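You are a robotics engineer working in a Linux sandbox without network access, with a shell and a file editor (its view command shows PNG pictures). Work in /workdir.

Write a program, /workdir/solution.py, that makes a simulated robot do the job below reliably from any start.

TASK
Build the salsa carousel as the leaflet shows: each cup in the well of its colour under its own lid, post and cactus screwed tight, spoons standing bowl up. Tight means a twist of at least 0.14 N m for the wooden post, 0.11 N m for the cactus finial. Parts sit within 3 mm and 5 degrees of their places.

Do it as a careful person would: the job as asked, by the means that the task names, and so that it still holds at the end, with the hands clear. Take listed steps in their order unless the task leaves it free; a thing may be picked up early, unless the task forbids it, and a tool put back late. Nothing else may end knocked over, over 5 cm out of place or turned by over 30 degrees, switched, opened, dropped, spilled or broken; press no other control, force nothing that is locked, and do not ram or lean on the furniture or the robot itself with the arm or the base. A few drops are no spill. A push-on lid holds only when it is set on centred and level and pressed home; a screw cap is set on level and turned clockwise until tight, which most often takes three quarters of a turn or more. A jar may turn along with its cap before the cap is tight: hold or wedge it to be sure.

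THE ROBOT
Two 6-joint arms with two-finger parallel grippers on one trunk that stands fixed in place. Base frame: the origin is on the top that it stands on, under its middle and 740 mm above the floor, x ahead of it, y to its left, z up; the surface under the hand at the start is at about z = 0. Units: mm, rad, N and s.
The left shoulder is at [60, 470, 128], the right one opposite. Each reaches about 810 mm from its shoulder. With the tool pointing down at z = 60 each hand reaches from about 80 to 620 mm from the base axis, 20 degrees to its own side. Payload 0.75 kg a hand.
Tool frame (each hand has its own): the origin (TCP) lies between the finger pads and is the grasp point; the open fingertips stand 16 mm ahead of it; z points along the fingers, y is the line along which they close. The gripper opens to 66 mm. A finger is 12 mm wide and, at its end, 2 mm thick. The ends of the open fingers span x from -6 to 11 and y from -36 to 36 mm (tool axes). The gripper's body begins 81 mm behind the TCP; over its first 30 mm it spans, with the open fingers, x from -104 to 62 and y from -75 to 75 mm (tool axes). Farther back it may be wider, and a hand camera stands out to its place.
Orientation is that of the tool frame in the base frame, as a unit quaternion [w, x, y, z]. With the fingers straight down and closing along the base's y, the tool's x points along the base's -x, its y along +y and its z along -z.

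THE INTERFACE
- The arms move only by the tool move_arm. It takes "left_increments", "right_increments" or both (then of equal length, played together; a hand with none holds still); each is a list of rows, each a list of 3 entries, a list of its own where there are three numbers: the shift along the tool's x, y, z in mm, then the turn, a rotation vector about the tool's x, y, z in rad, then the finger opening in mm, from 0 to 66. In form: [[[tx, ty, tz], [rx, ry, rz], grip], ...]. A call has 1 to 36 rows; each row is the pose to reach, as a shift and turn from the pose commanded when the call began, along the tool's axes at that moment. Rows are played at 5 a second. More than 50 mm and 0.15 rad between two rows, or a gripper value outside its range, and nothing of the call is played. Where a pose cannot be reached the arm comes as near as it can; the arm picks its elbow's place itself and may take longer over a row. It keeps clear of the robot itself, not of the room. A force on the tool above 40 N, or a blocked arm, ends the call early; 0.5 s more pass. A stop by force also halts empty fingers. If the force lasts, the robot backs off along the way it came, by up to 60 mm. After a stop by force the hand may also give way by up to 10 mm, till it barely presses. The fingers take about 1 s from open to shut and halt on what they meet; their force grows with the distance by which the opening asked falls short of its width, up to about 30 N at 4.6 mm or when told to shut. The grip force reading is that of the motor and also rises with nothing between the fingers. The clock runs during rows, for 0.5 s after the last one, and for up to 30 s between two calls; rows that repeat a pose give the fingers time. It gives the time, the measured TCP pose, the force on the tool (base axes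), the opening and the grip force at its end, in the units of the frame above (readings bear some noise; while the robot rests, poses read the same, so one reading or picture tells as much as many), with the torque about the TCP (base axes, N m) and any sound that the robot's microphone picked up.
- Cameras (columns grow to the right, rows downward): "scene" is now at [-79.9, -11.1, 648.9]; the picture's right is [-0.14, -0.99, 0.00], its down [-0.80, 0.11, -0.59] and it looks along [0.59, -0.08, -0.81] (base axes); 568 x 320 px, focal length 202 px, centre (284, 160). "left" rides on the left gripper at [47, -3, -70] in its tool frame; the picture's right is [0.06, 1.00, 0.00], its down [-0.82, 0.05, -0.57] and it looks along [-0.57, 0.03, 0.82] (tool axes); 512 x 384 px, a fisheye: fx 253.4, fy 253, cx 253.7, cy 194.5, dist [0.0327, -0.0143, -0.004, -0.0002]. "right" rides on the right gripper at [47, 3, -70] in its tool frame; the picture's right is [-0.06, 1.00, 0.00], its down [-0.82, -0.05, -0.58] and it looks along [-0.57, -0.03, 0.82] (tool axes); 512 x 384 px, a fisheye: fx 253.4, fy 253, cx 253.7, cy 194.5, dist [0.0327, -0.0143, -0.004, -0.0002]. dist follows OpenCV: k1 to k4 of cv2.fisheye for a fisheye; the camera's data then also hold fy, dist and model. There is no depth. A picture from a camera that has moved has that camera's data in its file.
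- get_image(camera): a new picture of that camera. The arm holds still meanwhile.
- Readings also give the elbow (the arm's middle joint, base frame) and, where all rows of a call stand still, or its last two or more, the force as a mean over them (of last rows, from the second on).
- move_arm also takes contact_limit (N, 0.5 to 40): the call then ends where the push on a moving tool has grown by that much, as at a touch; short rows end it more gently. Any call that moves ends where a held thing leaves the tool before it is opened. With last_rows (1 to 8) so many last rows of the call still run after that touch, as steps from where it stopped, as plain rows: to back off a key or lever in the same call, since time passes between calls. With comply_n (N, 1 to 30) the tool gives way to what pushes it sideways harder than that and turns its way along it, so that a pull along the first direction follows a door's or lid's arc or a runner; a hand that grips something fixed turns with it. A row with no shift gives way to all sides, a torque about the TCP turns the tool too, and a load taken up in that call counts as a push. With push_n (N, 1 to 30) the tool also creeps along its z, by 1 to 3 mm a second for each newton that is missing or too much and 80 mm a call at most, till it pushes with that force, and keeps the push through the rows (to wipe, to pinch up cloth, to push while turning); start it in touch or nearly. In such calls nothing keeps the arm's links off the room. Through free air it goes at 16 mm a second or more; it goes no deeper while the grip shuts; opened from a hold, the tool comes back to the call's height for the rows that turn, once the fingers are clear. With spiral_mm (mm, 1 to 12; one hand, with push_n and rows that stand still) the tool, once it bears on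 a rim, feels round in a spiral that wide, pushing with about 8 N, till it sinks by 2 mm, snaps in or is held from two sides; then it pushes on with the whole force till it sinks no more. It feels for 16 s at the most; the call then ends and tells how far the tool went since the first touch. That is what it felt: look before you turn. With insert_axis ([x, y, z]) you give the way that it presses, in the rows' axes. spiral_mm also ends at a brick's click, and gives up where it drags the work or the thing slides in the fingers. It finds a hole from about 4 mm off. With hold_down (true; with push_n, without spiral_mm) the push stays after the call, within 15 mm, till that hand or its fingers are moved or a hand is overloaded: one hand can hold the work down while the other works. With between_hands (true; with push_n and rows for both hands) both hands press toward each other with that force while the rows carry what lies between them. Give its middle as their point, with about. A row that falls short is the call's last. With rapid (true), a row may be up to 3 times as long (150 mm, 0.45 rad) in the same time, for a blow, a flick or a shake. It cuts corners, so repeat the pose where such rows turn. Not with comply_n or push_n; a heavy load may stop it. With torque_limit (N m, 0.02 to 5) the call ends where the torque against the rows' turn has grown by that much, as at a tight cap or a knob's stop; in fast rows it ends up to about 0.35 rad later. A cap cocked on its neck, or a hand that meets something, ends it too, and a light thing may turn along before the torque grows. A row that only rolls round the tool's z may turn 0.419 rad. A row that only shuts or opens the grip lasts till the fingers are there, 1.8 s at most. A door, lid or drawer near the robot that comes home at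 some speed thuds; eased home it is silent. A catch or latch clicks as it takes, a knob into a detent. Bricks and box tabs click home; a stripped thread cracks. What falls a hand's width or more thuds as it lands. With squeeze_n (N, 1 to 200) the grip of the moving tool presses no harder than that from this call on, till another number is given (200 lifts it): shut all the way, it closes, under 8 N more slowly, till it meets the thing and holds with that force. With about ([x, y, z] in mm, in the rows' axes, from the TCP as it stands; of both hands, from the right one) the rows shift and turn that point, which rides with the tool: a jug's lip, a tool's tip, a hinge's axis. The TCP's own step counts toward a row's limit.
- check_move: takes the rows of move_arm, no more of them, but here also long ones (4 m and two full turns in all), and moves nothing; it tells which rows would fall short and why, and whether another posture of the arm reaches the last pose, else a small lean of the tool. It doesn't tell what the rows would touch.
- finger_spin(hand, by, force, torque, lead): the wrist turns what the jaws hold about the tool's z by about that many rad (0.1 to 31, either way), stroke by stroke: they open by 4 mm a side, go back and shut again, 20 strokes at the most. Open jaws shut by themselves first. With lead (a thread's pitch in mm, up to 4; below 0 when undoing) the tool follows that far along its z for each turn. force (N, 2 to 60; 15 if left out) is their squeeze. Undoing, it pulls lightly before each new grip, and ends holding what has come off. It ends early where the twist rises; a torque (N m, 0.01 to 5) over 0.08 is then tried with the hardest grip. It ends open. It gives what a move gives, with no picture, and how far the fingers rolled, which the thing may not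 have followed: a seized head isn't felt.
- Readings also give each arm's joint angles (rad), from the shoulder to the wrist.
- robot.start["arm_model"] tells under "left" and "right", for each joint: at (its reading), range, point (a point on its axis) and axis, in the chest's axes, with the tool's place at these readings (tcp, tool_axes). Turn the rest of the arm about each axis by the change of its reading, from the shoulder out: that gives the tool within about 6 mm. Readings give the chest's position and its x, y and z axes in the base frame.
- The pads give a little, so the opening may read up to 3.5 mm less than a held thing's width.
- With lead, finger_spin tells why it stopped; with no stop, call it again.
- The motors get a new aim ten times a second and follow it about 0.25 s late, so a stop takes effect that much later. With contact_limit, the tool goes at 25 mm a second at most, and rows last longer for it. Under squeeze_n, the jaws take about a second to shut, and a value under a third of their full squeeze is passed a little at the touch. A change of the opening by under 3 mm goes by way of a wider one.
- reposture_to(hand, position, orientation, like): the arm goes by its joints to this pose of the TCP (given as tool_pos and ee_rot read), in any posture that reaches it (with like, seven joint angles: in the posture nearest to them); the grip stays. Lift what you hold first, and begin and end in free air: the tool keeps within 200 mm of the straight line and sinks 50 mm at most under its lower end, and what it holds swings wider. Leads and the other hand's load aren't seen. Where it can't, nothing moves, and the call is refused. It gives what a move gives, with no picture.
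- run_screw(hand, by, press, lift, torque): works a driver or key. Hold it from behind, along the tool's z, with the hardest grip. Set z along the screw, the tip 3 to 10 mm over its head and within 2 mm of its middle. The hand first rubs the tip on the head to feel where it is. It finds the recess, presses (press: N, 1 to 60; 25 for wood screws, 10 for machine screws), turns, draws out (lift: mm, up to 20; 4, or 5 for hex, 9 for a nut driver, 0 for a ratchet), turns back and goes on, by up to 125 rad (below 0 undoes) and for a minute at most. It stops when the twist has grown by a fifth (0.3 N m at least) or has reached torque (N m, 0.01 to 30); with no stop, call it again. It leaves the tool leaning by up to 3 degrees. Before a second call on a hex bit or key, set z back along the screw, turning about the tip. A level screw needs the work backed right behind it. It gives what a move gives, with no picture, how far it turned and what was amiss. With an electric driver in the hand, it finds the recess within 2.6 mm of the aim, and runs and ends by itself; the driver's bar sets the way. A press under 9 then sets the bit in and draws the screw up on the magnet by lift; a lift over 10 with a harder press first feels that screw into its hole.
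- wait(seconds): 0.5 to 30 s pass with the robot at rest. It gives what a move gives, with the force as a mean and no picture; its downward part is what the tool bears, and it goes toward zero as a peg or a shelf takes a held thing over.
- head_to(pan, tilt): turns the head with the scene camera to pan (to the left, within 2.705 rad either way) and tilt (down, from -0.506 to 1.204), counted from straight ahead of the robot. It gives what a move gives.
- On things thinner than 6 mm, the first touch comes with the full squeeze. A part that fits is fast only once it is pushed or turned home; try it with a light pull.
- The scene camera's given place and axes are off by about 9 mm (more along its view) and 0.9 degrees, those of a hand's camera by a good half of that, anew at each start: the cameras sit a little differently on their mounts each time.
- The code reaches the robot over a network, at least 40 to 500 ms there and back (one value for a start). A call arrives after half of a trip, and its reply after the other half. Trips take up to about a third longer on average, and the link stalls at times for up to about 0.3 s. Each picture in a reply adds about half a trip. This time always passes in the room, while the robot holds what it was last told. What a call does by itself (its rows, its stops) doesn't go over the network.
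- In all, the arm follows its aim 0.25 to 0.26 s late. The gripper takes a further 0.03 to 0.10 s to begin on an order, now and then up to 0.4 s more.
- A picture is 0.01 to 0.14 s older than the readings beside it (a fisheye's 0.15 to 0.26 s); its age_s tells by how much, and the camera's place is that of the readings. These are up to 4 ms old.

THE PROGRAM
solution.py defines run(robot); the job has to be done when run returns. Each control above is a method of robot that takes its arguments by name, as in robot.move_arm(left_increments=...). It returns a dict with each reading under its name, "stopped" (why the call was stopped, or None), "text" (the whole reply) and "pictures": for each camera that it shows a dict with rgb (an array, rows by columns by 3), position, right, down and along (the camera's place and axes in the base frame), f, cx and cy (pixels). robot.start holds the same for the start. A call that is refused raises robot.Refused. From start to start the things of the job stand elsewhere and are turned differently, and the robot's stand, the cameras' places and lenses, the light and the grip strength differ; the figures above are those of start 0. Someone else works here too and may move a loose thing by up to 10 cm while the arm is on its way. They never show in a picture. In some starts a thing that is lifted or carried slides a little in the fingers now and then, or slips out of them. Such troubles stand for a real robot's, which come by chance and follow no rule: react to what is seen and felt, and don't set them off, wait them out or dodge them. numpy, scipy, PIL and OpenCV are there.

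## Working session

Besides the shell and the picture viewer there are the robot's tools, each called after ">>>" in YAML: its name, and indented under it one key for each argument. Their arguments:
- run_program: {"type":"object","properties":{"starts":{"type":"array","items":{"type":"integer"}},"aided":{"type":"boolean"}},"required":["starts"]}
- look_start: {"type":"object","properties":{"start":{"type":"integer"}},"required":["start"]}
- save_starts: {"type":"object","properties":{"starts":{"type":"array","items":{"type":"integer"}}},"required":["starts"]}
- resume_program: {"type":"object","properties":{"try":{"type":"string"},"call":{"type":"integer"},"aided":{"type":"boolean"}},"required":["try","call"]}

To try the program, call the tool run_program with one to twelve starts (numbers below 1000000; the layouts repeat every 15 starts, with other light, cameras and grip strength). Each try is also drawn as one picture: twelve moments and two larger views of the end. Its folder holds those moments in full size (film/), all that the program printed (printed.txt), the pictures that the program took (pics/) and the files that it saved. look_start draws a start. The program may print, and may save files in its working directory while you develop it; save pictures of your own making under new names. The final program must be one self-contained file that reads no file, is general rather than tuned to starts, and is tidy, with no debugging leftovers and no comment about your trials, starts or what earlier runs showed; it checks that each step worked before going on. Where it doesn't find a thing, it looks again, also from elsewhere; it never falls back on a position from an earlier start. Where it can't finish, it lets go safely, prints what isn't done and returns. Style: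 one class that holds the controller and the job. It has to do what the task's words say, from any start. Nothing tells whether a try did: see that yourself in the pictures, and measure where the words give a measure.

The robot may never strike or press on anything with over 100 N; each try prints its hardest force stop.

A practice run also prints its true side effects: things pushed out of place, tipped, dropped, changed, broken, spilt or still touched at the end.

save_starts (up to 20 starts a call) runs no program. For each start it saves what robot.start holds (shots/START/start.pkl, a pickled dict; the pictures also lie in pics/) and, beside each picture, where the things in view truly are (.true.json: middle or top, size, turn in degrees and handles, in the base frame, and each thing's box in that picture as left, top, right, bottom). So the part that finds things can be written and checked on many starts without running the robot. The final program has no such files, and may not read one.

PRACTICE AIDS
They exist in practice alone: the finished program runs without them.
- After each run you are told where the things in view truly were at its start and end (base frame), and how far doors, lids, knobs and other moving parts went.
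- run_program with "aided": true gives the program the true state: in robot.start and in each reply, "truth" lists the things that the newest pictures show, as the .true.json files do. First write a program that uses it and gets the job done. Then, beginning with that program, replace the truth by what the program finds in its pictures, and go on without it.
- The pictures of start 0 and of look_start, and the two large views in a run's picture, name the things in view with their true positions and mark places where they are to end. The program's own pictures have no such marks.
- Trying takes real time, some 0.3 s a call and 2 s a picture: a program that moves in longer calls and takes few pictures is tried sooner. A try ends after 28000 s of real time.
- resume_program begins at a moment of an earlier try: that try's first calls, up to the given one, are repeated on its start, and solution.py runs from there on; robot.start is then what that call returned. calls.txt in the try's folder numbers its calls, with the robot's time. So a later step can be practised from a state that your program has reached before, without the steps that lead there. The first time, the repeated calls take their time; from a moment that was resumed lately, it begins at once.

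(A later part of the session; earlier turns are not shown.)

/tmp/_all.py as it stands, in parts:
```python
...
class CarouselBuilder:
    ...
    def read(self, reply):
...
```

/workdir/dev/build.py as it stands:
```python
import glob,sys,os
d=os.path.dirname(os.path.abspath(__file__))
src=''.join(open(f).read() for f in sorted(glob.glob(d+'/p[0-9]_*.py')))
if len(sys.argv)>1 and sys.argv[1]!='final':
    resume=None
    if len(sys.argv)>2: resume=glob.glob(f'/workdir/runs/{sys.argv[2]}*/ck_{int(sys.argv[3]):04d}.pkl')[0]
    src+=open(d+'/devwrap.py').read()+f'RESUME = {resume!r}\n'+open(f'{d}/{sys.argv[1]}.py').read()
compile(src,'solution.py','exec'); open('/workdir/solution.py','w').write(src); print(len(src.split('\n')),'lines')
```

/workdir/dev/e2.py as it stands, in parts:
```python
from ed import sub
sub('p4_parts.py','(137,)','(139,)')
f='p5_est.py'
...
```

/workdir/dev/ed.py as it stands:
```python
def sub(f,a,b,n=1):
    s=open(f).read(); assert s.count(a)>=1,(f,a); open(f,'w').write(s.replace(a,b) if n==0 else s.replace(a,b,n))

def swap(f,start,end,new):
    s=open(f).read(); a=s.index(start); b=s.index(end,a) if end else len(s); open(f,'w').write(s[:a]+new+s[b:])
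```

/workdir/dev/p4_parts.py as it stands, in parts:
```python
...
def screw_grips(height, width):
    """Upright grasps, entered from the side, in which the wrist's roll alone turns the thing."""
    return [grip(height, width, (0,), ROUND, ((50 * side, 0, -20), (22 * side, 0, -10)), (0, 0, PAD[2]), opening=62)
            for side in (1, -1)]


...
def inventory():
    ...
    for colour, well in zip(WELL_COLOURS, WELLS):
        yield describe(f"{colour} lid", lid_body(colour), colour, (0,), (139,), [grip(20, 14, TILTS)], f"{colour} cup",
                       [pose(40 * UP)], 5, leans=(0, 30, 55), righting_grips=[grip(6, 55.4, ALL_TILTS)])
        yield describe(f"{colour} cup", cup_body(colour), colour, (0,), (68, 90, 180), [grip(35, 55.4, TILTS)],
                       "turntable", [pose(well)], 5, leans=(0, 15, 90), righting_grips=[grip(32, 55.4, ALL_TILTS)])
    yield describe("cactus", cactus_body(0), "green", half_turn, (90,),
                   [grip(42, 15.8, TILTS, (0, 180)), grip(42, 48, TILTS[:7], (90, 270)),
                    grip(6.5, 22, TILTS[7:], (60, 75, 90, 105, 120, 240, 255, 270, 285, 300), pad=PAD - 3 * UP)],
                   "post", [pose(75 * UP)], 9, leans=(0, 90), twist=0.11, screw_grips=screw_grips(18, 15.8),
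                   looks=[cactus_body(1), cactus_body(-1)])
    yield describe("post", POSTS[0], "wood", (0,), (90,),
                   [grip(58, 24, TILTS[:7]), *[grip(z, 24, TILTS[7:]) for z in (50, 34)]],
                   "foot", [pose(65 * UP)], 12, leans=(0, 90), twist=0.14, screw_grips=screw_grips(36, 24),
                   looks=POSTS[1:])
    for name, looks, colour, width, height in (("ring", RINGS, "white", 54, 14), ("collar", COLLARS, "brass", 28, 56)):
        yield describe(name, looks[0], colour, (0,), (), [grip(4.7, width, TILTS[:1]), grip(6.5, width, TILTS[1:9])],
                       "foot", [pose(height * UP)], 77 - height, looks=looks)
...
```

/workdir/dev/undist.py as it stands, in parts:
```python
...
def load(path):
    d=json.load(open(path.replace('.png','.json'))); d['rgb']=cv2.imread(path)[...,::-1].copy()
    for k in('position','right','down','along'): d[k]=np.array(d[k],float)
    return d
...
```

View /tmp/a.png

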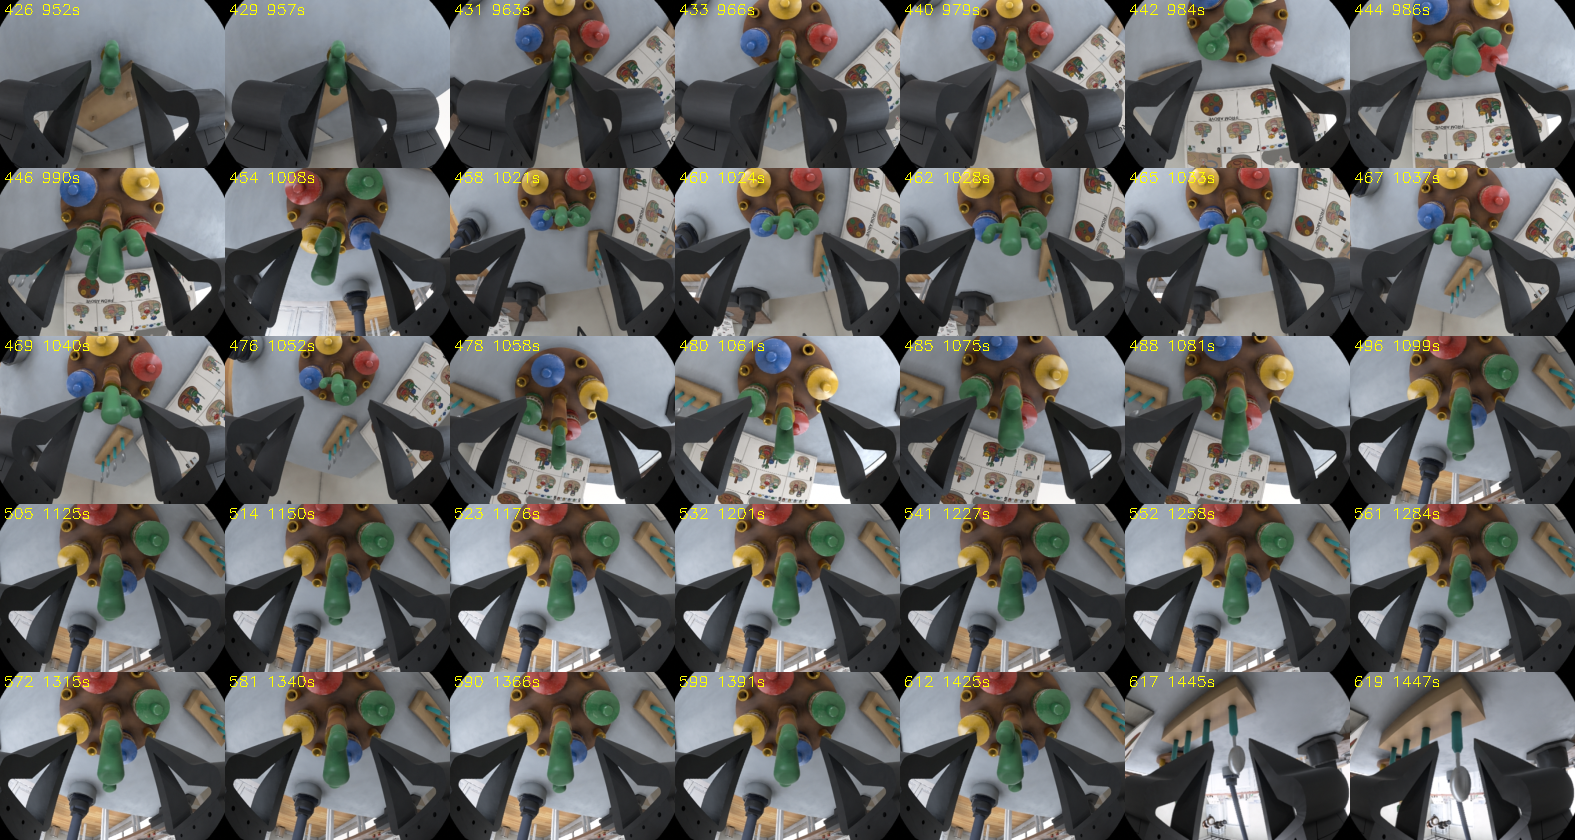

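View /tmp/b.png

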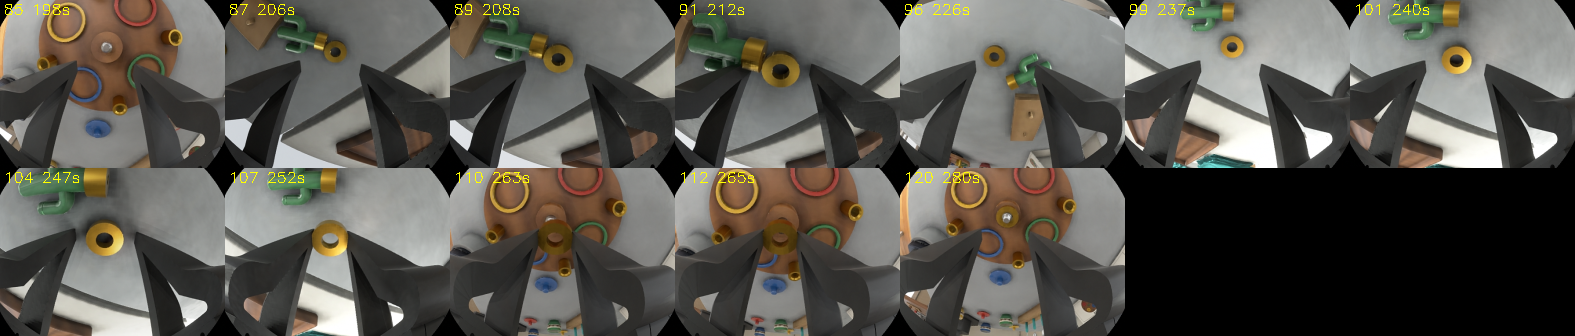

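```bash
cd /workdir/runs; grep -B2 "SETBACK.*did not close on the cactus" 02[13]*/dev.txt | cut -c1-190; cat > /tmp/c.py <<'E'
import re,glob,numpy as np
for f in sorted(glob.glob('/workdir/runs/02[4]_*/dev.txt')):
    import pickle
    L=pickle.load(open(f.replace('dev.txt','log.pkl'),'rb')); Z={e[0]:e[3]['things']['cactus'][0][2,3] for e in L if e[1]=='look' and 'cactus' in e[3]['things']}
    T=open(f).read().split('\n'); z=None; out=[]; W=[]; on=False
    for i,l in enumerate(T):
        m=re.match(r'\[(\d+)\] look',l)
        if m: z=Z.get(int(m[1]),z)
        if 'SETTLE cactus' in l: on=True
        m=re.match(r'\[(\d+)\]   play \w 0 at \[(.*?)\] miss \[(.*?)\] w (\S+)',l)
        if on and m and 12<float(m[4])<25 and z>130 and float(m[2].split()[2])>150: out.append(float(m[2].split()[2])-16-z); W.append(float(m[4]))
    print(f[-11:-8],'tips above cactus foot',np.round(out,1),'widths',min(W),max(W))
E
python3 /tmp/c.py; grep -n "PAD\|FINGER" ../dev/p3_kin.py | head
```

```text
021_start88/dev.txt-[448] look left ['cactus'] True peg block:1.00/0.1/0.2 cactus:0.82/0.2/0.3 FAIL:  yaws [108.0, -155.0, None, None]
021_start88/dev.txt-[449]   play l 0 at [425.9 537.9  18.7] miss [-1.4  0.6 -0.4  0.1  0.2 -0.1] w 11.1 F [-0.9 -1.1  4.5] Tz 0.07  j5 139.8 139.6
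021_start88/dev.txt:[449] SETBACK RuntimeError('the fingers did not close on the cactus') close_on < pick < fit < advance < logged
--
021_start88/dev.txt-[463] look left ['cactus'] True peg block:1.00/0.1/0.2 cactus:0.81/0.7/0.7 FAIL:  yaws [108.0, -155.0, None, None]
021_start88/dev.txt-[464]   play l 0 at [417.8 540.2  20.8] miss [-1.3  0.7 -1.6  0.4  0.1 -0. ] w 11.7 F [3.1 0.6 4. ] Tz 0.19  j5 150.1 149.9
021_start88/dev.txt:[464] SETBACK RuntimeError('the fingers did not close on the cactus') close_on < pick < fit < advance < logged
165 tips above cactus foot [15.4 16.6 16.5 15.7 15.5 15.7 16.1 12.9 16.2 17.8 13.4 14.2 15. ] widths 14.3 15.0
166 tips above cactus foot [16.6 13.4 15.2 15.5 16.2 16.3 14.1 15.3 13.7 14.  14.9 14.7 15. ] widths 14.2 14.7
169 tips above cactus foot [14.4 14.7 16.  14.5 15.4 17.1 16.8 16.3 14.6 16.7 13.9 14.1] widths 14.2 14.7
170 tips above cactus foot [14.9 14.2 16.1 15.7 17.  16.5 15.8 16.  14.7 14.9 14.1 14.4 15.1] widths 14.3 14.7
171 tips above cactus foot [16.8 16.4 16.1 11.8 13.7 13.  14.7 14.7 15.5 14.4 14.7 14.6 13.3] widths 14.3 14.9
174 tips above cactus foot [17.5 12.  14.6 10.7 13.6 15.  11.6 13.4 14.8 16.4 16.8 13.4 13.9] widths 14.3 14.8
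176 tips above cactus foot [12.9 14.7 16.1 16.8 15.5 13.9 13.4 17.2 16.9 11.9 13.1 17.  15.1 14.5] widths 14.1 14.9
177 tips above cactus foot [14.1 15.4 15.7 16.4 16.1 16.2 16.5 16.4 16.1 15.2 16.7 16.8 16.7] widths 14.4 14.9
178 tips above cactus foot [14.8 15.4 15.4 15.3 14.2 14.3 14.5 14.8 14.9 16.  14.2 14.8 15.3] widths 14.2 14.6
180 tips above cactus foot [13.4 12.6 12.8 14.  15.4 14.3 15.  14.8 14.8 15.4 15.  12.8 13.5] widths 14.2 14.6
185 tips above cactus foot [18.6 12.1 13.6 14.  15.8 13.8 13.7 15.1 14.3 12.9 13.2 16.5 14.9 13.9] widths 14.2 14.7
193 tips above cactus foot [13.9 14.3 13.1 14.7 15.  15.2 14.8 15.3 15.2 15.6 16.4 16.2 16.4] widths 14.2 14.8
108:PAD = np.array([3.7, 0.0, 13.0])  # Where a thing is held: the middle of the pads, just behind their tips.
110:FINGER_OUTLINE = [((8.7, 1.67, 16), (19.4, 25.4, -38), 22), ((-1.2, 0, 16), (-27, 7.1, -55), 26),
113:FINGER_HULLS = [[(8.7, 0, 16), (-1.2, 0, 16), (8.7, 1.7, 16), (-30, 7.5, -63), (19.4, 25.4, -38), (19.4, 5, -38),
117:FINGER = np.array([(x, y, 16 - back, 0.05 * back) for back in (0, 4, 8, 13, 19, 26, 34, 43, 54, 66, 80)
145:            for start, end, count in FINGER_OUTLINE]
156:    return np.vstack([*on_fingers(FINGER, min(opening, MAX_OPENING)), PALM])
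```

```bash
cd /workdir/dev; cat > _e.py <<'E'
from ed import *
sub('p4_parts.py','screw_grips(18, 15.8)','screw_grips(20, 15.8)')
E
python3 _e.py; (timeout 300 python3 mock.py 4 6 1 > /tmp/m1.txt 2>&1 &); timeout 300 python3 mock.py 11 9 5 2>&1 | sed -E 's/;.*\(post/ (post/' | cut -c1-200; sleep 8; sed -E 's/;.*\(post/ (post/' /tmp/m1.txt | cut -c1-200; python3 build.py s2
```

```text
11 OK 31 s cpu 587 s (post l0/2.3) catus:l12/1.8 (cact l0/1.7) fioon:r36/4.9 seoon:r36/5.0 CRANK135 (none) (none) (turn r36/6.5) thoon:r36/4.7 CRANK180 (none) (turn l36/6.8) fooon:r48/7.7 []
9 OK 29 s cpu 586 s (post r0/2.4) catus:l12/1.8 (cact r0/1.7) fioon:r36/5.1 seoon:r36/5.5 thoon:r36/5.5 CRANK168 (none) (turn r36/7.0) fooon:r36/5.0 []
5 OK 30 s cpu 595 s (post l0/2.3) catus:l12/3.2 (cact l0/1.7) fioon:r36/5.1 seoon:r36/5.2 thoon:r36/5.4 CRANK168 (none) (turn r36/6.8) fooon:r36/4.9 []
4 OK 29 s cpu 602 s (post l0/2.3) catus:l12/1.8 (cact l0/1.7) fioon:r36/5.0 seoon:r36/5.0 thoon:r48/7.7 CRANK150 (none) (turn l24/5.8) fooon:r36/4.8 []
6 OK 29 s cpu 578 s (post l0/2.3) catus:l12/2.3 (cact l0/1.7) fioon:r48/5.8 seoon:r36/4.9 CRANK134 (none) (turn l24/5.8) thoon:r36/4.8 fooon:l48/6.9 []
1 OK 28 s cpu 576 s (post l0/2.3) catus:l12/3.6 (cact l0/1.7) fioon:r36/5.2 seoon:r36/4.6 thoon:r36/5.8 CRANK169 (none) (turn l36/7.8) fooon:r36/5.2 []
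2241 lines
```

>>> run_program:
  starts: [36,43,45,46,58,80,83,88,89,118,133,93]
  aided: true

```text
start 36: the program ran to its end; ended at 1727 s after 726 calls; force stops 0; side effects: none; picture: runs/026_start36/film.png
truly, at the start (base frame, mm): carousel foot middle [387.0, 79.0, 39.0], turned -76.0 degrees; glide ring middle [244.0, 109.0, 4.0], turned 115.0 degrees; brass collar middle [324.0, 536.0, 4.0], turned -66.0 degrees; wooden turntable middle [282.0, 326.0, 17.0], turned -60.0 degrees; red salsa cup middle [51.0, -203.0, 23.0], turned 18.0 degrees; red cup lid middle [139.0, 89.0, 14.0], turned 141.0 degrees; yellow salsa cup middle [246.0, -26.0, 23.0], turned -50.0 degrees; yellow cup lid middle [167.0, -317.0, 14.0], turned -103.0 degrees; blue salsa cup middle [521.0, -217.0, 23.0], turned -99.0 degrees; blue cup lid middle [239.0, -184.0, 14.0], turned 30.0 degrees; green salsa cup middle [322.0, -437.0, 23.0], turned -34.0 degrees; green cup lid middle [365.0, -79.0, 14.0], turned -167.0 degrees; salsa spoon middle [376.0, -179.0, 66.0], turned -100.0 degrees; salsa spoon middle [367.0, -229.0, 66.0], turned -100.0 degrees; salsa spoon middle [359.0, -278.0, 66.0], turned -100.0 degrees; salsa spoon middle [351.0, -327.0, 66.0], turned -100.0 degrees
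truly, at the end (base frame, mm): brass collar middle [384.0, 78.0, 60.0], turned -110.0 degrees; wooden turntable middle [384.0, 78.0, 39.0], turned -42.0 degrees; red salsa cup middle [386.0, 12.0, 55.0], turned -23.0 degrees; red cup lid middle [386.0, 12.0, 86.0], turned -142.0 degrees; yellow salsa cup middle [452.0, 81.0, 55.0], turned 26.0 degrees; yellow cup lid middle [452.0, 79.0, 86.0], turned -177.0 degrees; blue salsa cup middle [382.0, 145.0, 55.0], turned -38.0 degrees; blue cup lid middle [383.0, 145.0, 86.0], turned 122.0 degrees; green salsa cup middle [317.0, 76.0, 55.0], turned -45.0 degrees; green cup lid middle [318.0, 76.0, 86.0], turned -89.0 degrees; salsa spoon middle [321.0, 136.0, 90.0], turned -133.0 degrees; salsa spoon middle [443.0, 142.0, 90.0], turned -42.0 degrees; salsa spoon middle [327.0, 15.0, 90.0], turned -44.0 degrees; salsa spoon middle [448.0, 20.0, 90.0], turned -134.0 degrees; wooden post middle [384.0, 79.0, 107.0], turned -136.0 degrees; cactus finial middle [384.0, 79.0, 171.0], turned -135.0 degrees
Setback: the ring does not show where it was.
Setback: the left arm was stopped: stopped in row 8 (left hand): the held thing left the tool; the commanded pose is now the measured one.
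The carousel is built.

start 43: the program ran to its end; ended at 1915 s after 757 calls; force stops 0; side effects: none; picture: runs/026_start43/film.png
truly, at the start (base frame, mm): carousel foot middle [147.0, 132.0, 39.0], turned 118.0 degrees; glide ring middle [560.0, 341.0, 4.0], turned -49.0 degrees; brass collar middle [397.0, 590.0, 4.0], turned 17.0 degrees; wooden turntable middle [270.0, 422.0, 17.0], turned -173.0 degrees; red salsa cup middle [310.0, 55.0, 23.0], turned -92.0 degrees; red cup lid middle [171.0, -309.0, 14.0], turned -88.0 degrees; yellow salsa cup middle [60.0, -318.0, 23.0], turned -146.0 degrees; yellow cup lid middle [355.0, -430.0, 14.0], turned 59.0 degrees; blue salsa cup middle [205.0, -467.0, 23.0], turned 169.0 degrees; blue cup lid middle [180.0, -42.0, 14.0], turned 60.0 degrees; green salsa cup middle [271.0, -292.0, 23.0], turned -83.0 degrees; green cup lid middle [493.0, -260.0, 14.0], turned 106.0 degrees; salsa spoon middle [384.0, -125.0, 66.0], turned -101.0 degrees; salsa spoon middle [375.0, -174.0, 66.0], turned -101.0 degrees; salsa spoon middle [365.0, -223.0, 66.0], turned -101.0 degrees; salsa spoon middle [356.0, -272.0, 66.0], turned -101.0 degrees
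truly, at the end (base frame, mm): brass collar middle [146.0, 133.0, 60.0], turned -2.0 degrees; wooden turntable middle [146.0, 133.0, 39.0], turned -121.0 degrees; red salsa cup middle [81.0, 118.0, 55.0], turned 11.0 degrees; red cup lid middle [81.0, 119.0, 86.0], turned -165.0 degrees; yellow salsa cup middle [161.0, 68.0, 55.0], turned -176.0 degrees; yellow cup lid middle [160.0, 67.0, 86.0], turned 119.0 degrees; blue salsa cup middle [211.0, 148.0, 55.0], turned -129.0 degrees; blue cup lid middle [209.0, 148.0, 86.0], turned 178.0 degrees; green salsa cup middle [131.0, 198.0, 55.0], turned 123.0 degrees; green cup lid middle [131.0, 197.0, 86.0], turned -61.0 degrees; salsa spoon middle [72.0, 177.0, 90.0], turned -121.0 degrees; salsa spoon middle [102.0, 59.0, 90.0], turned -32.0 degrees; salsa spoon middle [219.0, 89.0, 90.0], turned 60.0 degrees; salsa spoon middle [190.0, 207.0, 90.0], turned -29.0 degrees; wooden post middle [147.0, 133.0, 107.0], turned -134.0 degrees; cactus finial middle [147.0, 133.0, 171.0], turned 55.0 degrees
Setback: the post has slipped out of the fingers.
The carousel is built.

start 45: the program ran to its end; ended at 1745 s after 694 calls; force stops 0; side effects: none; picture: runs/026_start45/film.png
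truly, at the start (base frame, mm): carousel foot middle [268.0, 40.0, 39.0], turned 97.0 degrees; glide ring middle [393.0, 264.0, 4.0], turned -158.0 degrees; brass collar middle [331.0, 478.0, 4.0], turned -169.0 degrees; wooden turntable middle [172.0, 283.0, 17.0], turned 99.0 degrees; red salsa cup middle [95.0, -81.0, 23.0], turned 25.0 degrees; red cup lid middle [517.0, -318.0, 14.0], turned -129.0 degrees; yellow salsa cup middle [422.0, 46.0, 23.0], turned 105.0 degrees; yellow cup lid middle [131.0, -278.0, 14.0], turned -2.0 degrees; blue salsa cup middle [39.0, -251.0, 23.0], turned 28.0 degrees; blue cup lid middle [202.0, -159.0, 14.0], turned 60.0 degrees; green salsa cup middle [308.0, -225.0, 23.0], turned -127.0 degrees; green cup lid middle [246.0, -326.0, 14.0], turned -134.0 degrees; salsa spoon middle [441.0, -53.0, 66.0], turned -104.0 degrees; salsa spoon middle [429.0, -101.0, 66.0], turned -104.0 degrees; salsa spoon middle [416.0, -150.0, 66.0], turned -104.0 degrees; salsa spoon middle [404.0, -198.0, 66.0], turned -104.0 degrees
truly, at the end (base frame, mm): brass collar middle [268.0, 40.0, 60.0], turned -164.0 degrees; wooden turntable middle [268.0, 40.0, 39.0], turned 171.0 degrees; red salsa cup middle [227.0, 95.0, 55.0], turned 76.0 degrees; red cup lid middle [228.0, 96.0, 86.0], turned -4.0 degrees; yellow salsa cup middle [212.0, 1.0, 55.0], turned 111.0 degrees; yellow cup lid middle [212.0, 2.0, 86.0], turned -57.0 degrees; blue salsa cup middle [306.0, -14.0, 55.0], turned 63.0 degrees; blue cup lid middle [306.0, -13.0, 86.0], turned 125.0 degrees; green salsa cup middle [321.0, 81.0, 55.0], turned -46.0 degrees; green cup lid middle [320.0, 81.0, 86.0], turned -143.0 degrees; salsa spoon middle [183.0, 54.0, 90.0], turned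 -99.0 degrees; salsa spoon middle [280.0, 126.0, 90.0], turned -9.0 degrees; salsa spoon middle [254.0, -45.0, 90.0], turned -10.0 degrees; salsa spoon middle [352.0, 27.0, 90.0], turned -99.0 degrees; wooden post middle [268.0, 41.0, 107.0], turned 47.0 degrees; cactus finial middle [268.0, 41.0, 171.0], turned 101.0 degrees
The carousel is built.

start 46: the program ran to its end; ended at 1859 s after 754 calls; force stops 0; side effects: none; picture: runs/026_start46/film.png
truly, at the start (base frame, mm): carousel foot middle [331.0, 73.0, 39.0], turned 169.0 degrees; glide ring middle [339.0, 501.0, 4.0], turned 4.0 degrees; brass collar middle [147.0, 114.0, 4.0], turned 0.0 degrees; wooden turntable middle [284.0, 300.0, 17.0], turned -76.0 degrees; red salsa cup middle [272.0, -307.0, 23.0], turned -168.0 degrees; red cup lid middle [333.0, -187.0, 14.0], turned 33.0 degrees; yellow salsa cup middle [139.0, -59.0, 23.0], turned -171.0 degrees; yellow cup lid middle [263.0, -458.0, 14.0], turned -168.0 degrees; blue salsa cup middle [168.0, -364.0, 23.0], turned 0.0 degrees; blue cup lid middle [312.0, -63.0, 14.0], turned -102.0 degrees; green salsa cup middle [34.0, -228.0, 23.0], turned -99.0 degrees; green cup lid middle [373.0, -401.0, 14.0], turned 157.0 degrees; salsa spoon middle [426.0, -91.0, 66.0], turned -80.0 degrees; salsa spoon middle [435.0, -140.0, 66.0], turned -80.0 degrees; salsa spoon middle [443.0, -189.0, 66.0], turned -80.0 degrees; salsa spoon middle [452.0, -238.0, 66.0], turned -80.0 degrees
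truly, at the end (base frame, mm): brass collar middle [331.0, 72.0, 60.0], turned 72.0 degrees; wooden turntable middle [331.0, 72.0, 39.0], turned -39.0 degrees; red salsa cup middle [338.0, 5.0, 55.0], turned -133.0 degrees; red cup lid middle [338.0, 6.0, 86.0], turned 144.0 degrees; yellow salsa cup middle [398.0, 78.0, 55.0], turned -46.0 degrees; yellow cup lid middle [398.0, 77.0, 86.0], turned 77.0 degrees; blue salsa cup middle [324.0, 138.0, 55.0], turned -85.0 degrees; blue cup lid middle [325.0, 138.0, 86.0], turned -31.0 degrees; green salsa cup middle [264.0, 65.0, 55.0], turned 58.0 degrees; green cup lid middle [264.0, 65.0, 86.0], turned 84.0 degrees; salsa spoon middle [264.0, 125.0, 90.0], turned -128.0 degrees; salsa spoon middle [385.0, 138.0, 90.0], turned -38.0 degrees; salsa spoon middle [277.0, 4.0, 90.0], turned -39.0 degrees; salsa spoon middle [398.0, 18.0, 90.0], turned 53.0 degrees; wooden post middle [331.0, 72.0, 107.0], turned -29.0 degrees; cactus finial middle [331.0, 72.0, 171.0], turned 165.0 degrees
Setback: the right arm was stopped: stopped in row 9 (right hand): the held thing left the tool; the commanded pose is now the measured one.
The carousel is built.

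start 58: the program ran to its end; ended at 1740 s after 746 calls; force stops 0; side effects: none; picture: runs/026_start58/film.png
truly, at the start (base frame, mm): carousel foot middle [147.0, 132.0, 39.0], turned 118.0 degrees; glide ring middle [560.0, 341.0, 4.0], turned -49.0 degrees; brass collar middle [397.0, 590.0, 4.0], turned 17.0 degrees; wooden turntable middle [270.0, 422.0, 17.0], turned -173.0 degrees; red salsa cup middle [310.0, 55.0, 23.0], turned -92.0 degrees; red cup lid middle [171.0, -309.0, 14.0], turned -88.0 degrees; yellow salsa cup middle [60.0, -318.0, 23.0], turned -146.0 degrees; yellow cup lid middle [355.0, -430.0, 14.0], turned 59.0 degrees; blue salsa cup middle [205.0, -467.0, 23.0], turned 169.0 degrees; blue cup lid middle [180.0, -42.0, 14.0], turned 60.0 degrees; green salsa cup middle [271.0, -292.0, 23.0], turned -83.0 degrees; green cup lid middle [493.0, -260.0, 14.0], turned 106.0 degrees; salsa spoon middle [384.0, -125.0, 66.0], turned -101.0 degrees; salsa spoon middle [375.0, -174.0, 66.0], turned -101.0 degrees; salsa spoon middle [365.0, -223.0, 66.0], turned -101.0 degrees; salsa spoon middle [356.0, -272.0, 66.0], turned -101.0 degrees
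truly, at the end (base frame, mm): brass collar middle [146.0, 134.0, 60.0], turned -2.0 degrees; wooden turntable middle [146.0, 134.0, 39.0], turned -123.0 degrees; red salsa cup middle [81.0, 121.0, 55.0], turned 12.0 degrees; red cup lid middle [82.0, 122.0, 86.0], turned -152.0 degrees; yellow salsa cup middle [159.0, 68.0, 55.0], turned -178.0 degrees; yellow cup lid middle [159.0, 67.0, 86.0], turned -170.0 degrees; blue salsa cup middle [211.0, 147.0, 55.0], turned -131.0 degrees; blue cup lid middle [210.0, 147.0, 86.0], turned 177.0 degrees; green salsa cup middle [133.0, 200.0, 55.0], turned 140.0 degrees; green cup lid middle [133.0, 200.0, 86.0], turned -62.0 degrees; salsa spoon middle [74.0, 180.0, 90.0], turned -122.0 degrees; salsa spoon middle [100.0, 61.0, 90.0], turned -33.0 degrees; salsa spoon middle [219.0, 87.0, 90.0], turned 59.0 degrees; salsa spoon middle [193.0, 207.0, 90.0], turned -32.0 degrees; wooden post middle [147.0, 134.0, 107.0], turned -80.0 degrees; cactus finial middle [147.0, 134.0, 171.0], turned 47.0 degrees
The carousel is built.

start 80: the program ran to its end; ended at 1527 s after 695 calls; force stops 0; side effects: none; picture: runs/026_start80/film.png
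truly, at the start (base frame, mm): carousel foot middle [310.0, 28.0, 39.0], turned -89.0 degrees; glide ring middle [399.0, 318.0, 4.0], turned -144.0 degrees; brass collar middle [254.0, 422.0, 4.0], turned -113.0 degrees; wooden turntable middle [126.0, 255.0, 17.0], turned 162.0 degrees; red salsa cup middle [235.0, -340.0, 23.0], turned 157.0 degrees; red cup lid middle [506.0, -357.0, 14.0], turned 151.0 degrees; yellow salsa cup middle [139.0, 36.0, 23.0], turned -120.0 degrees; yellow cup lid middle [23.0, -260.0, 14.0], turned 168.0 degrees; blue salsa cup middle [399.0, -438.0, 23.0], turned -165.0 degrees; blue cup lid middle [446.0, 56.0, 14.0], turned 81.0 degrees; green salsa cup middle [158.0, -114.0, 23.0], turned 77.0 degrees; green cup lid middle [200.0, -254.0, 14.0], turned -165.0 degrees; salsa spoon middle [344.0, -163.0, 66.0], turned -75.0 degrees; salsa spoon middle [357.0, -212.0, 66.0], turned -75.0 degrees; salsa spoon middle [370.0, -260.0, 66.0], turned -75.0 degrees; salsa spoon middle [382.0, -308.0, 66.0], turned -75.0 degrees
truly, at the end (base frame, mm): brass collar middle [309.0, 29.0, 60.0], turned 71.0 degrees; wooden turntable middle [309.0, 29.0, 39.0], turned 79.0 degrees; red salsa cup middle [365.0, 67.0, 55.0], turned -107.0 degrees; red cup lid middle [366.0, 67.0, 86.0], turned 111.0 degrees; yellow salsa cup middle [271.0, 84.0, 55.0], turned 141.0 degrees; yellow cup lid middle [271.0, 84.0, 86.0], turned 68.0 degrees; blue salsa cup middle [253.0, -8.0, 55.0], turned -177.0 degrees; blue cup lid middle [253.0, -8.0, 86.0], turned 85.0 degrees; green salsa cup middle [348.0, -26.0, 55.0], turned -8.0 degrees; green cup lid middle [349.0, -26.0, 86.0], turned -86.0 degrees; salsa spoon middle [394.0, 12.0, 90.0], turned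 -100.0 degrees; salsa spoon middle [326.0, 113.0, 90.0], turned 170.0 degrees; salsa spoon middle [293.0, -55.0, 90.0], turned 169.0 degrees; salsa spoon middle [225.0, 45.0, 90.0], turned -102.0 degrees; wooden post middle [309.0, 29.0, 107.0], turned -45.0 degrees; cactus finial middle [309.0, 29.0, 171.0], turned 55.0 degrees
Setback: the cactus does not show where it was.
The carousel is built.

start 83: the program ran to its end; ended at 1832 s after 761 calls; force stops 0; side effects: none; picture: runs/026_start83/film.png
truly, at the start (base frame, mm): carousel foot middle [281.0, -23.0, 39.0], turned -100.0 degrees; glide ring middle [438.0, 65.0, 4.0], turned 15.0 degrees; brass collar middle [243.0, 422.0, 4.0], turned -72.0 degrees; wooden turntable middle [220.0, 199.0, 17.0], turned 97.0 degrees; red salsa cup middle [195.0, -346.0, 23.0], turned -147.0 degrees; red cup lid middle [405.0, -545.0, 14.0], turned 12.0 degrees; yellow salsa cup middle [290.0, -403.0, 23.0], turned -151.0 degrees; yellow cup lid middle [258.0, -510.0, 14.0], turned -1.0 degrees; blue salsa cup middle [572.0, -312.0, 23.0], turned 22.0 degrees; blue cup lid middle [100.0, -34.0, 14.0], turned -66.0 degrees; green salsa cup middle [424.0, -99.0, 23.0], turned -91.0 degrees; green cup lid middle [150.0, -116.0, 14.0], turned 178.0 degrees; salsa spoon middle [409.0, -215.0, 66.0], turned -101.0 degrees; salsa spoon middle [399.0, -264.0, 66.0], turned -101.0 degrees; salsa spoon middle [390.0, -313.0, 66.0], turned -101.0 degrees; salsa spoon middle [380.0, -362.0, 66.0], turned -101.0 degrees
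truly, at the end (base frame, mm): brass collar middle [282.0, -24.0, 60.0], turned -113.0 degrees; wooden turntable middle [282.0, -24.0, 39.0], turned 133.0 degrees; red salsa cup middle [285.0, 44.0, 55.0], turned 30.0 degrees; red cup lid middle [286.0, 44.0, 86.0], turned 128.0 degrees; yellow salsa cup middle [215.0, -20.0, 55.0], turned 42.0 degrees; yellow cup lid middle [216.0, -20.0, 86.0], turned 131.0 degrees; blue salsa cup middle [279.0, -89.0, 55.0], turned -129.0 degrees; blue cup lid middle [279.0, -89.0, 86.0], turned 54.0 degrees; green salsa cup middle [349.0, -27.0, 55.0], turned -20.0 degrees; green cup lid middle [349.0, -28.0, 86.0], turned 174.0 degrees; salsa spoon middle [223.0, 40.0, 90.0], turned -138.0 degrees; salsa spoon middle [345.0, 34.0, 90.0], turned -48.0 degrees; salsa spoon middle [218.0, -82.0, 90.0], turned -47.0 degrees; salsa spoon middle [340.0, -87.0, 90.0], turned -136.0 degrees; wooden post middle [281.0, -24.0, 107.0], turned -157.0 degrees; cactus finial middle [281.0, -24.0, 171.0], turned -40.0 degrees
The carousel is built.

start 88: the program ran to its end; ended at 1617 s after 734 calls; force stops 0; side effects: none; picture: runs/026_start88/film.png
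truly, at the start (base frame, mm): carousel foot middle [147.0, 132.0, 39.0], turned 118.0 degrees; glide ring middle [560.0, 341.0, 4.0], turned -49.0 degrees; brass collar middle [397.0, 590.0, 4.0], turned 17.0 degrees; wooden turntable middle [270.0, 422.0, 17.0], turned -173.0 degrees; red salsa cup middle [310.0, 55.0, 23.0], turned -92.0 degrees; red cup lid middle [171.0, -309.0, 14.0], turned -88.0 degrees; yellow salsa cup middle [60.0, -318.0, 23.0], turned -146.0 degrees; yellow cup lid middle [355.0, -430.0, 14.0], turned 59.0 degrees; blue salsa cup middle [205.0, -467.0, 23.0], turned 169.0 degrees; blue cup lid middle [180.0, -42.0, 14.0], turned 60.0 degrees; green salsa cup middle [271.0, -292.0, 23.0], turned -83.0 degrees; green cup lid middle [493.0, -260.0, 14.0], turned 106.0 degrees; salsa spoon middle [384.0, -125.0, 66.0], turned -101.0 degrees; salsa spoon middle [375.0, -174.0, 66.0], turned -101.0 degrees; salsa spoon middle [365.0, -223.0, 66.0], turned -101.0 degrees; salsa spoon middle [356.0, -272.0, 66.0], turned -101.0 degrees
truly, at the end (base frame, mm): brass collar middle [145.0, 134.0, 60.0], turned -4.0 degrees; wooden turntable middle [145.0, 134.0, 39.0], turned -124.0 degrees; red salsa cup middle [79.0, 122.0, 55.0], turned 8.0 degrees; red cup lid middle [79.0, 121.0, 86.0], turned -168.0 degrees; yellow salsa cup middle [157.0, 68.0, 55.0], turned 179.0 degrees; yellow cup lid middle [156.0, 69.0, 86.0], turned -172.0 degrees; blue salsa cup middle [210.0, 146.0, 55.0], turned -136.0 degrees; blue cup lid middle [210.0, 145.0, 86.0], turned 174.0 degrees; green salsa cup middle [133.0, 200.0, 55.0], turned -71.0 degrees; green cup lid middle [134.0, 200.0, 86.0], turned -63.0 degrees; salsa spoon middle [73.0, 182.0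, 90.0], turned -124.0 degrees; salsa spoon middle [97.0, 62.0, 90.0], turned -31.0 degrees; salsa spoon middle [216.0, 86.0, 90.0], turned 61.0 degrees; salsa spoon middle [193.0, 206.0, 90.0], turned -32.0 degrees; wooden post middle [145.0, 134.0, 107.0], turned -82.0 degrees; cactus finial middle [145.0, 134.0, 171.0], turned 26.0 degrees
Setback: the green cup does not show where it was.
The carousel is built.

start 89: the program ran to its end; ended at 1994 s after 798 calls; force stops 0; side effects: none; picture: runs/026_start89/film.png
truly, at the start (base frame, mm): carousel foot middle [294.0, 37.0, 39.0], turned 125.0 degrees; glide ring middle [439.0, 223.0, 4.0], turned -5.0 degrees; brass collar middle [182.0, 466.0, 4.0], turned 90.0 degrees; wooden turntable middle [256.0, 299.0, 17.0], turned 112.0 degrees; red salsa cup middle [88.0, -178.0, 23.0], turned -90.0 degrees; red cup lid middle [521.0, -242.0, 14.0], turned 52.0 degrees; yellow salsa cup middle [92.0, -59.0, 23.0], turned -63.0 degrees; yellow cup lid middle [334.0, -348.0, 14.0], turned -87.0 degrees; blue salsa cup middle [132.0, -328.0, 23.0], turned 47.0 degrees; blue cup lid middle [95.0, 78.0, 14.0], turned 163.0 degrees; green salsa cup middle [322.0, -110.0, 23.0], turned -5.0 degrees; green cup lid middle [297.0, -218.0, 14.0], turned 18.0 degrees; salsa spoon middle [420.0, -129.0, 66.0], turned -88.0 degrees; salsa spoon middle [422.0, -179.0, 66.0], turned -88.0 degrees; salsa spoon middle [423.0, -229.0, 66.0], turned -88.0 degrees; salsa spoon middle [425.0, -279.0, 66.0], turned -88.0 degrees
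truly, at the end (base frame, mm): brass collar middle [294.0, 38.0, 60.0], turned -100.0 degrees; wooden turntable middle [294.0, 38.0, 39.0], turned 50.0 degrees; red salsa cup middle [361.0, 45.0, 55.0], turned -126.0 degrees; red cup lid middle [362.0, 46.0, 86.0], turned -74.0 degrees; yellow salsa cup middle [287.0, 106.0, 55.0], turned -161.0 degrees; yellow cup lid middle [287.0, 106.0, 86.0], turned -111.0 degrees; blue salsa cup middle [228.0, 32.0, 55.0], turned -37.0 degrees; blue cup lid middle [229.0, 32.0, 86.0], turned 110.0 degrees; green salsa cup middle [301.0, -28.0, 55.0], turned -118.0 degrees; green cup lid middle [302.0, -28.0, 86.0], turned -67.0 degrees; salsa spoon middle [361.0, -17.0, 90.0], turned -130.0 degrees; salsa spoon middle [349.0, 105.0, 90.0], turned 142.0 degrees; salsa spoon middle [240.0, -29.0, 90.0], turned 141.0 degrees; salsa spoon middle [227.0, 92.0, 90.0], turned -131.0 degrees; wooden post middle [294.0, 37.0, 107.0], turned 35.0 degrees; cactus finial middle [294.0, 37.0, 171.0], turned 119.0 degrees
Setback: the left arm was stopped: stopped in row 7 (left hand): the held thing left the tool; the commanded pose is now the measured one.
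The carousel is built.

start 118: the program ran to its end; ended at 1592 s after 704 calls; force stops 0; side effects: none; picture: runs/026_start118/film.png
truly, at the start (base frame, mm): carousel foot middle [147.0, 132.0, 39.0], turned 118.0 degrees; glide ring middle [560.0, 341.0, 4.0], turned -49.0 degrees; brass collar middle [397.0, 590.0, 4.0], turned 17.0 degrees; wooden turntable middle [270.0, 422.0, 17.0], turned -173.0 degrees; red salsa cup middle [310.0, 55.0, 23.0], turned -92.0 degrees; red cup lid middle [171.0, -309.0, 14.0], turned -88.0 degrees; yellow salsa cup middle [60.0, -318.0, 23.0], turned -146.0 degrees; yellow cup lid middle [355.0, -430.0, 14.0], turned 59.0 degrees; blue salsa cup middle [205.0, -467.0, 23.0], turned 169.0 degrees; blue cup lid middle [180.0, -42.0, 14.0], turned 60.0 degrees; green salsa cup middle [271.0, -292.0, 23.0], turned -83.0 degrees; green cup lid middle [493.0, -260.0, 14.0], turned 106.0 degrees; salsa spoon middle [384.0, -125.0, 66.0], turned -101.0 degrees; salsa spoon middle [375.0, -174.0, 66.0], turned -101.0 degrees; salsa spoon middle [365.0, -223.0, 66.0], turned -101.0 degrees; salsa spoon middle [356.0, -272.0, 66.0], turned -101.0 degrees
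truly, at the end (base frame, mm): brass collar middle [146.0, 132.0, 60.0], turned 143.0 degrees; wooden turntable middle [146.0, 132.0, 39.0], turned 23.0 degrees; red salsa cup middle [208.0, 107.0, 55.0], turned 157.0 degrees; red cup lid middle [207.0, 107.0, 86.0], turned -15.0 degrees; yellow salsa cup middle [170.0, 195.0, 55.0], turned -30.0 degrees; yellow cup lid middle [169.0, 195.0, 86.0], turned -97.0 degrees; blue salsa cup middle [84.0, 156.0, 55.0], turned 15.0 degrees; blue cup lid middle [84.0, 155.0, 86.0], turned -34.0 degrees; green salsa cup middle [122.0, 69.0, 55.0], turned -90.0 degrees; green cup lid middle [121.0, 68.0, 86.0], turned -80.0 degrees; salsa spoon middle [226.0, 166.0, 90.0], turned 115.0 degrees; salsa spoon middle [180.0, 53.0, 90.0], turned -156.0 degrees; salsa spoon middle [112.0, 211.0, 90.0], turned -153.0 degrees; salsa spoon middle [67.0, 98.0, 90.0], turned 114.0 degrees; wooden post middle [147.0, 132.0, 107.0], turned -127.0 degrees; cactus finial middle [147.0, 132.0, 171.0], turned 68.0 degrees
The carousel is built.

start 133: the program ran to its end; ended at 1882 s after 736 calls; force stops 0; side effects: none; picture: runs/026_start133/film.png
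truly, at the start (base frame, mm): carousel foot middle [147.0, 132.0, 39.0], turned 118.0 degrees; glide ring middle [560.0, 341.0, 4.0], turned -49.0 degrees; brass collar middle [397.0, 590.0, 4.0], turned 17.0 degrees; wooden turntable middle [270.0, 422.0, 17.0], turned -173.0 degrees; red salsa cup middle [310.0, 55.0, 23.0], turned -92.0 degrees; red cup lid middle [171.0, -309.0, 14.0], turned -88.0 degrees; yellow salsa cup middle [60.0, -318.0, 23.0], turned -146.0 degrees; yellow cup lid middle [355.0, -430.0, 14.0], turned 59.0 degrees; blue salsa cup middle [205.0, -467.0, 23.0], turned 169.0 degrees; blue cup lid middle [180.0, -42.0, 14.0], turned 60.0 degrees; green salsa cup middle [271.0, -292.0, 23.0], turned -83.0 degrees; green cup lid middle [493.0, -260.0, 14.0], turned 106.0 degrees; salsa spoon middle [384.0, -125.0, 66.0], turned -101.0 degrees; salsa spoon middle [375.0, -174.0, 66.0], turned -101.0 degrees; salsa spoon middle [365.0, -223.0, 66.0], turned -101.0 degrees; salsa spoon middle [356.0, -272.0, 66.0], turned -101.0 degrees
truly, at the end (base frame, mm): brass collar middle [146.0, 132.0, 60.0], turned -2.0 degrees; wooden turntable middle [146.0, 132.0, 39.0], turned -122.0 degrees; red salsa cup middle [79.0, 119.0, 55.0], turned 11.0 degrees; red cup lid middle [78.0, 119.0, 86.0], turned -166.0 degrees; yellow salsa cup middle [159.0, 67.0, 55.0], turned -180.0 degrees; yellow cup lid middle [158.0, 67.0, 86.0], turned 114.0 degrees; blue salsa cup middle [211.0, 146.0, 55.0], turned -134.0 degrees; blue cup lid middle [210.0, 145.0, 86.0], turned 176.0 degrees; green salsa cup middle [132.0, 199.0, 55.0], turned 124.0 degrees; green cup lid middle [133.0, 199.0, 86.0], turned -61.0 degrees; salsa spoon middle [74.0, 179.0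, 90.0], turned -122.0 degrees; salsa spoon middle [100.0, 60.0, 90.0], turned -33.0 degrees; salsa spoon middle [218.0, 86.0, 90.0], turned 58.0 degrees; salsa spoon middle [192.0, 205.0, 90.0], turned -31.0 degrees; wooden post middle [146.0, 132.0, 107.0], turned -80.0 degrees; cactus finial middle [146.0, 132.0, 171.0], turned 102.0 degrees
Setback: the left arm was stopped: stopped in row 9 (left hand): the held thing left the tool; the commanded pose is now the measured one.
The carousel is built.

start 93: the program ran to its end; ended at 1530 s after 709 calls; force stops 0; side effects: none; picture: runs/026_start93/film.png
truly, at the start (base frame, mm): carousel foot middle [180.0, 29.0, 39.0], turned -80.0 degrees; glide ring middle [308.0, 205.0, 4.0], turned 100.0 degrees; brass collar middle [233.0, 362.0, 4.0], turned -147.0 degrees; wooden turntable middle [42.0, 251.0, 17.0], turned -82.0 degrees; red salsa cup middle [468.0, -318.0, 23.0], turned 94.0 degrees; red cup lid middle [252.0, -200.0, 14.0], turned 72.0 degrees; yellow salsa cup middle [316.0, -93.0, 23.0], turned -4.0 degrees; yellow cup lid middle [201.0, -306.0, 14.0], turned 65.0 degrees; blue salsa cup middle [91.0, -110.0, 23.0], turned 130.0 degrees; blue cup lid middle [322.0, 11.0, 14.0], turned 38.0 degrees; green salsa cup middle [240.0, -434.0, 23.0], turned 7.0 degrees; green cup lid middle [95.0, -330.0, 14.0], turned 151.0 degrees; salsa spoon middle [395.0, -122.0, 66.0], turned -91.0 degrees; salsa spoon middle [395.0, -172.0, 66.0], turned -91.0 degrees; salsa spoon middle [394.0, -222.0, 66.0], turned -91.0 degrees; salsa spoon middle [393.0, -272.0, 66.0], turned -91.0 degrees
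truly, at the end (base frame, mm): brass collar middle [180.0, 29.0, 60.0], turned 171.0 degrees; wooden turntable middle [180.0, 29.0, 39.0], turned -76.0 degrees; red salsa cup middle [146.0, -27.0, 55.0], turned -158.0 degrees; red cup lid middle [146.0, -27.0, 86.0], turned 70.0 degrees; yellow salsa cup middle [237.0, -5.0, 55.0], turned -142.0 degrees; yellow cup lid middle [237.0, -6.0, 86.0], turned 49.0 degrees; blue salsa cup middle [214.0, 87.0, 55.0], turned 129.0 degrees; blue cup lid middle [214.0, 86.0, 86.0], turned -8.0 degrees; green salsa cup middle [122.0, 63.0, 55.0], turned 105.0 degrees; green cup lid middle [122.0, 63.0, 86.0], turned 60.0 degrees; salsa spoon middle [159.0, 113.0, 90.0], turned -166.0 degrees; salsa spoon middle [264.0, 50.0, 90.0], turned -76.0 degrees; salsa spoon middle [96.0, 8.0, 90.0], turned -76.0 degrees; salsa spoon middle [200.0, -54.0, 90.0], turned -166.0 degrees; wooden post middle [180.0, 29.0, 107.0], turned 73.0 degrees; cactus finial middle [180.0, 29.0, 171.0], turned -64.0 degrees
The carousel is built.
```

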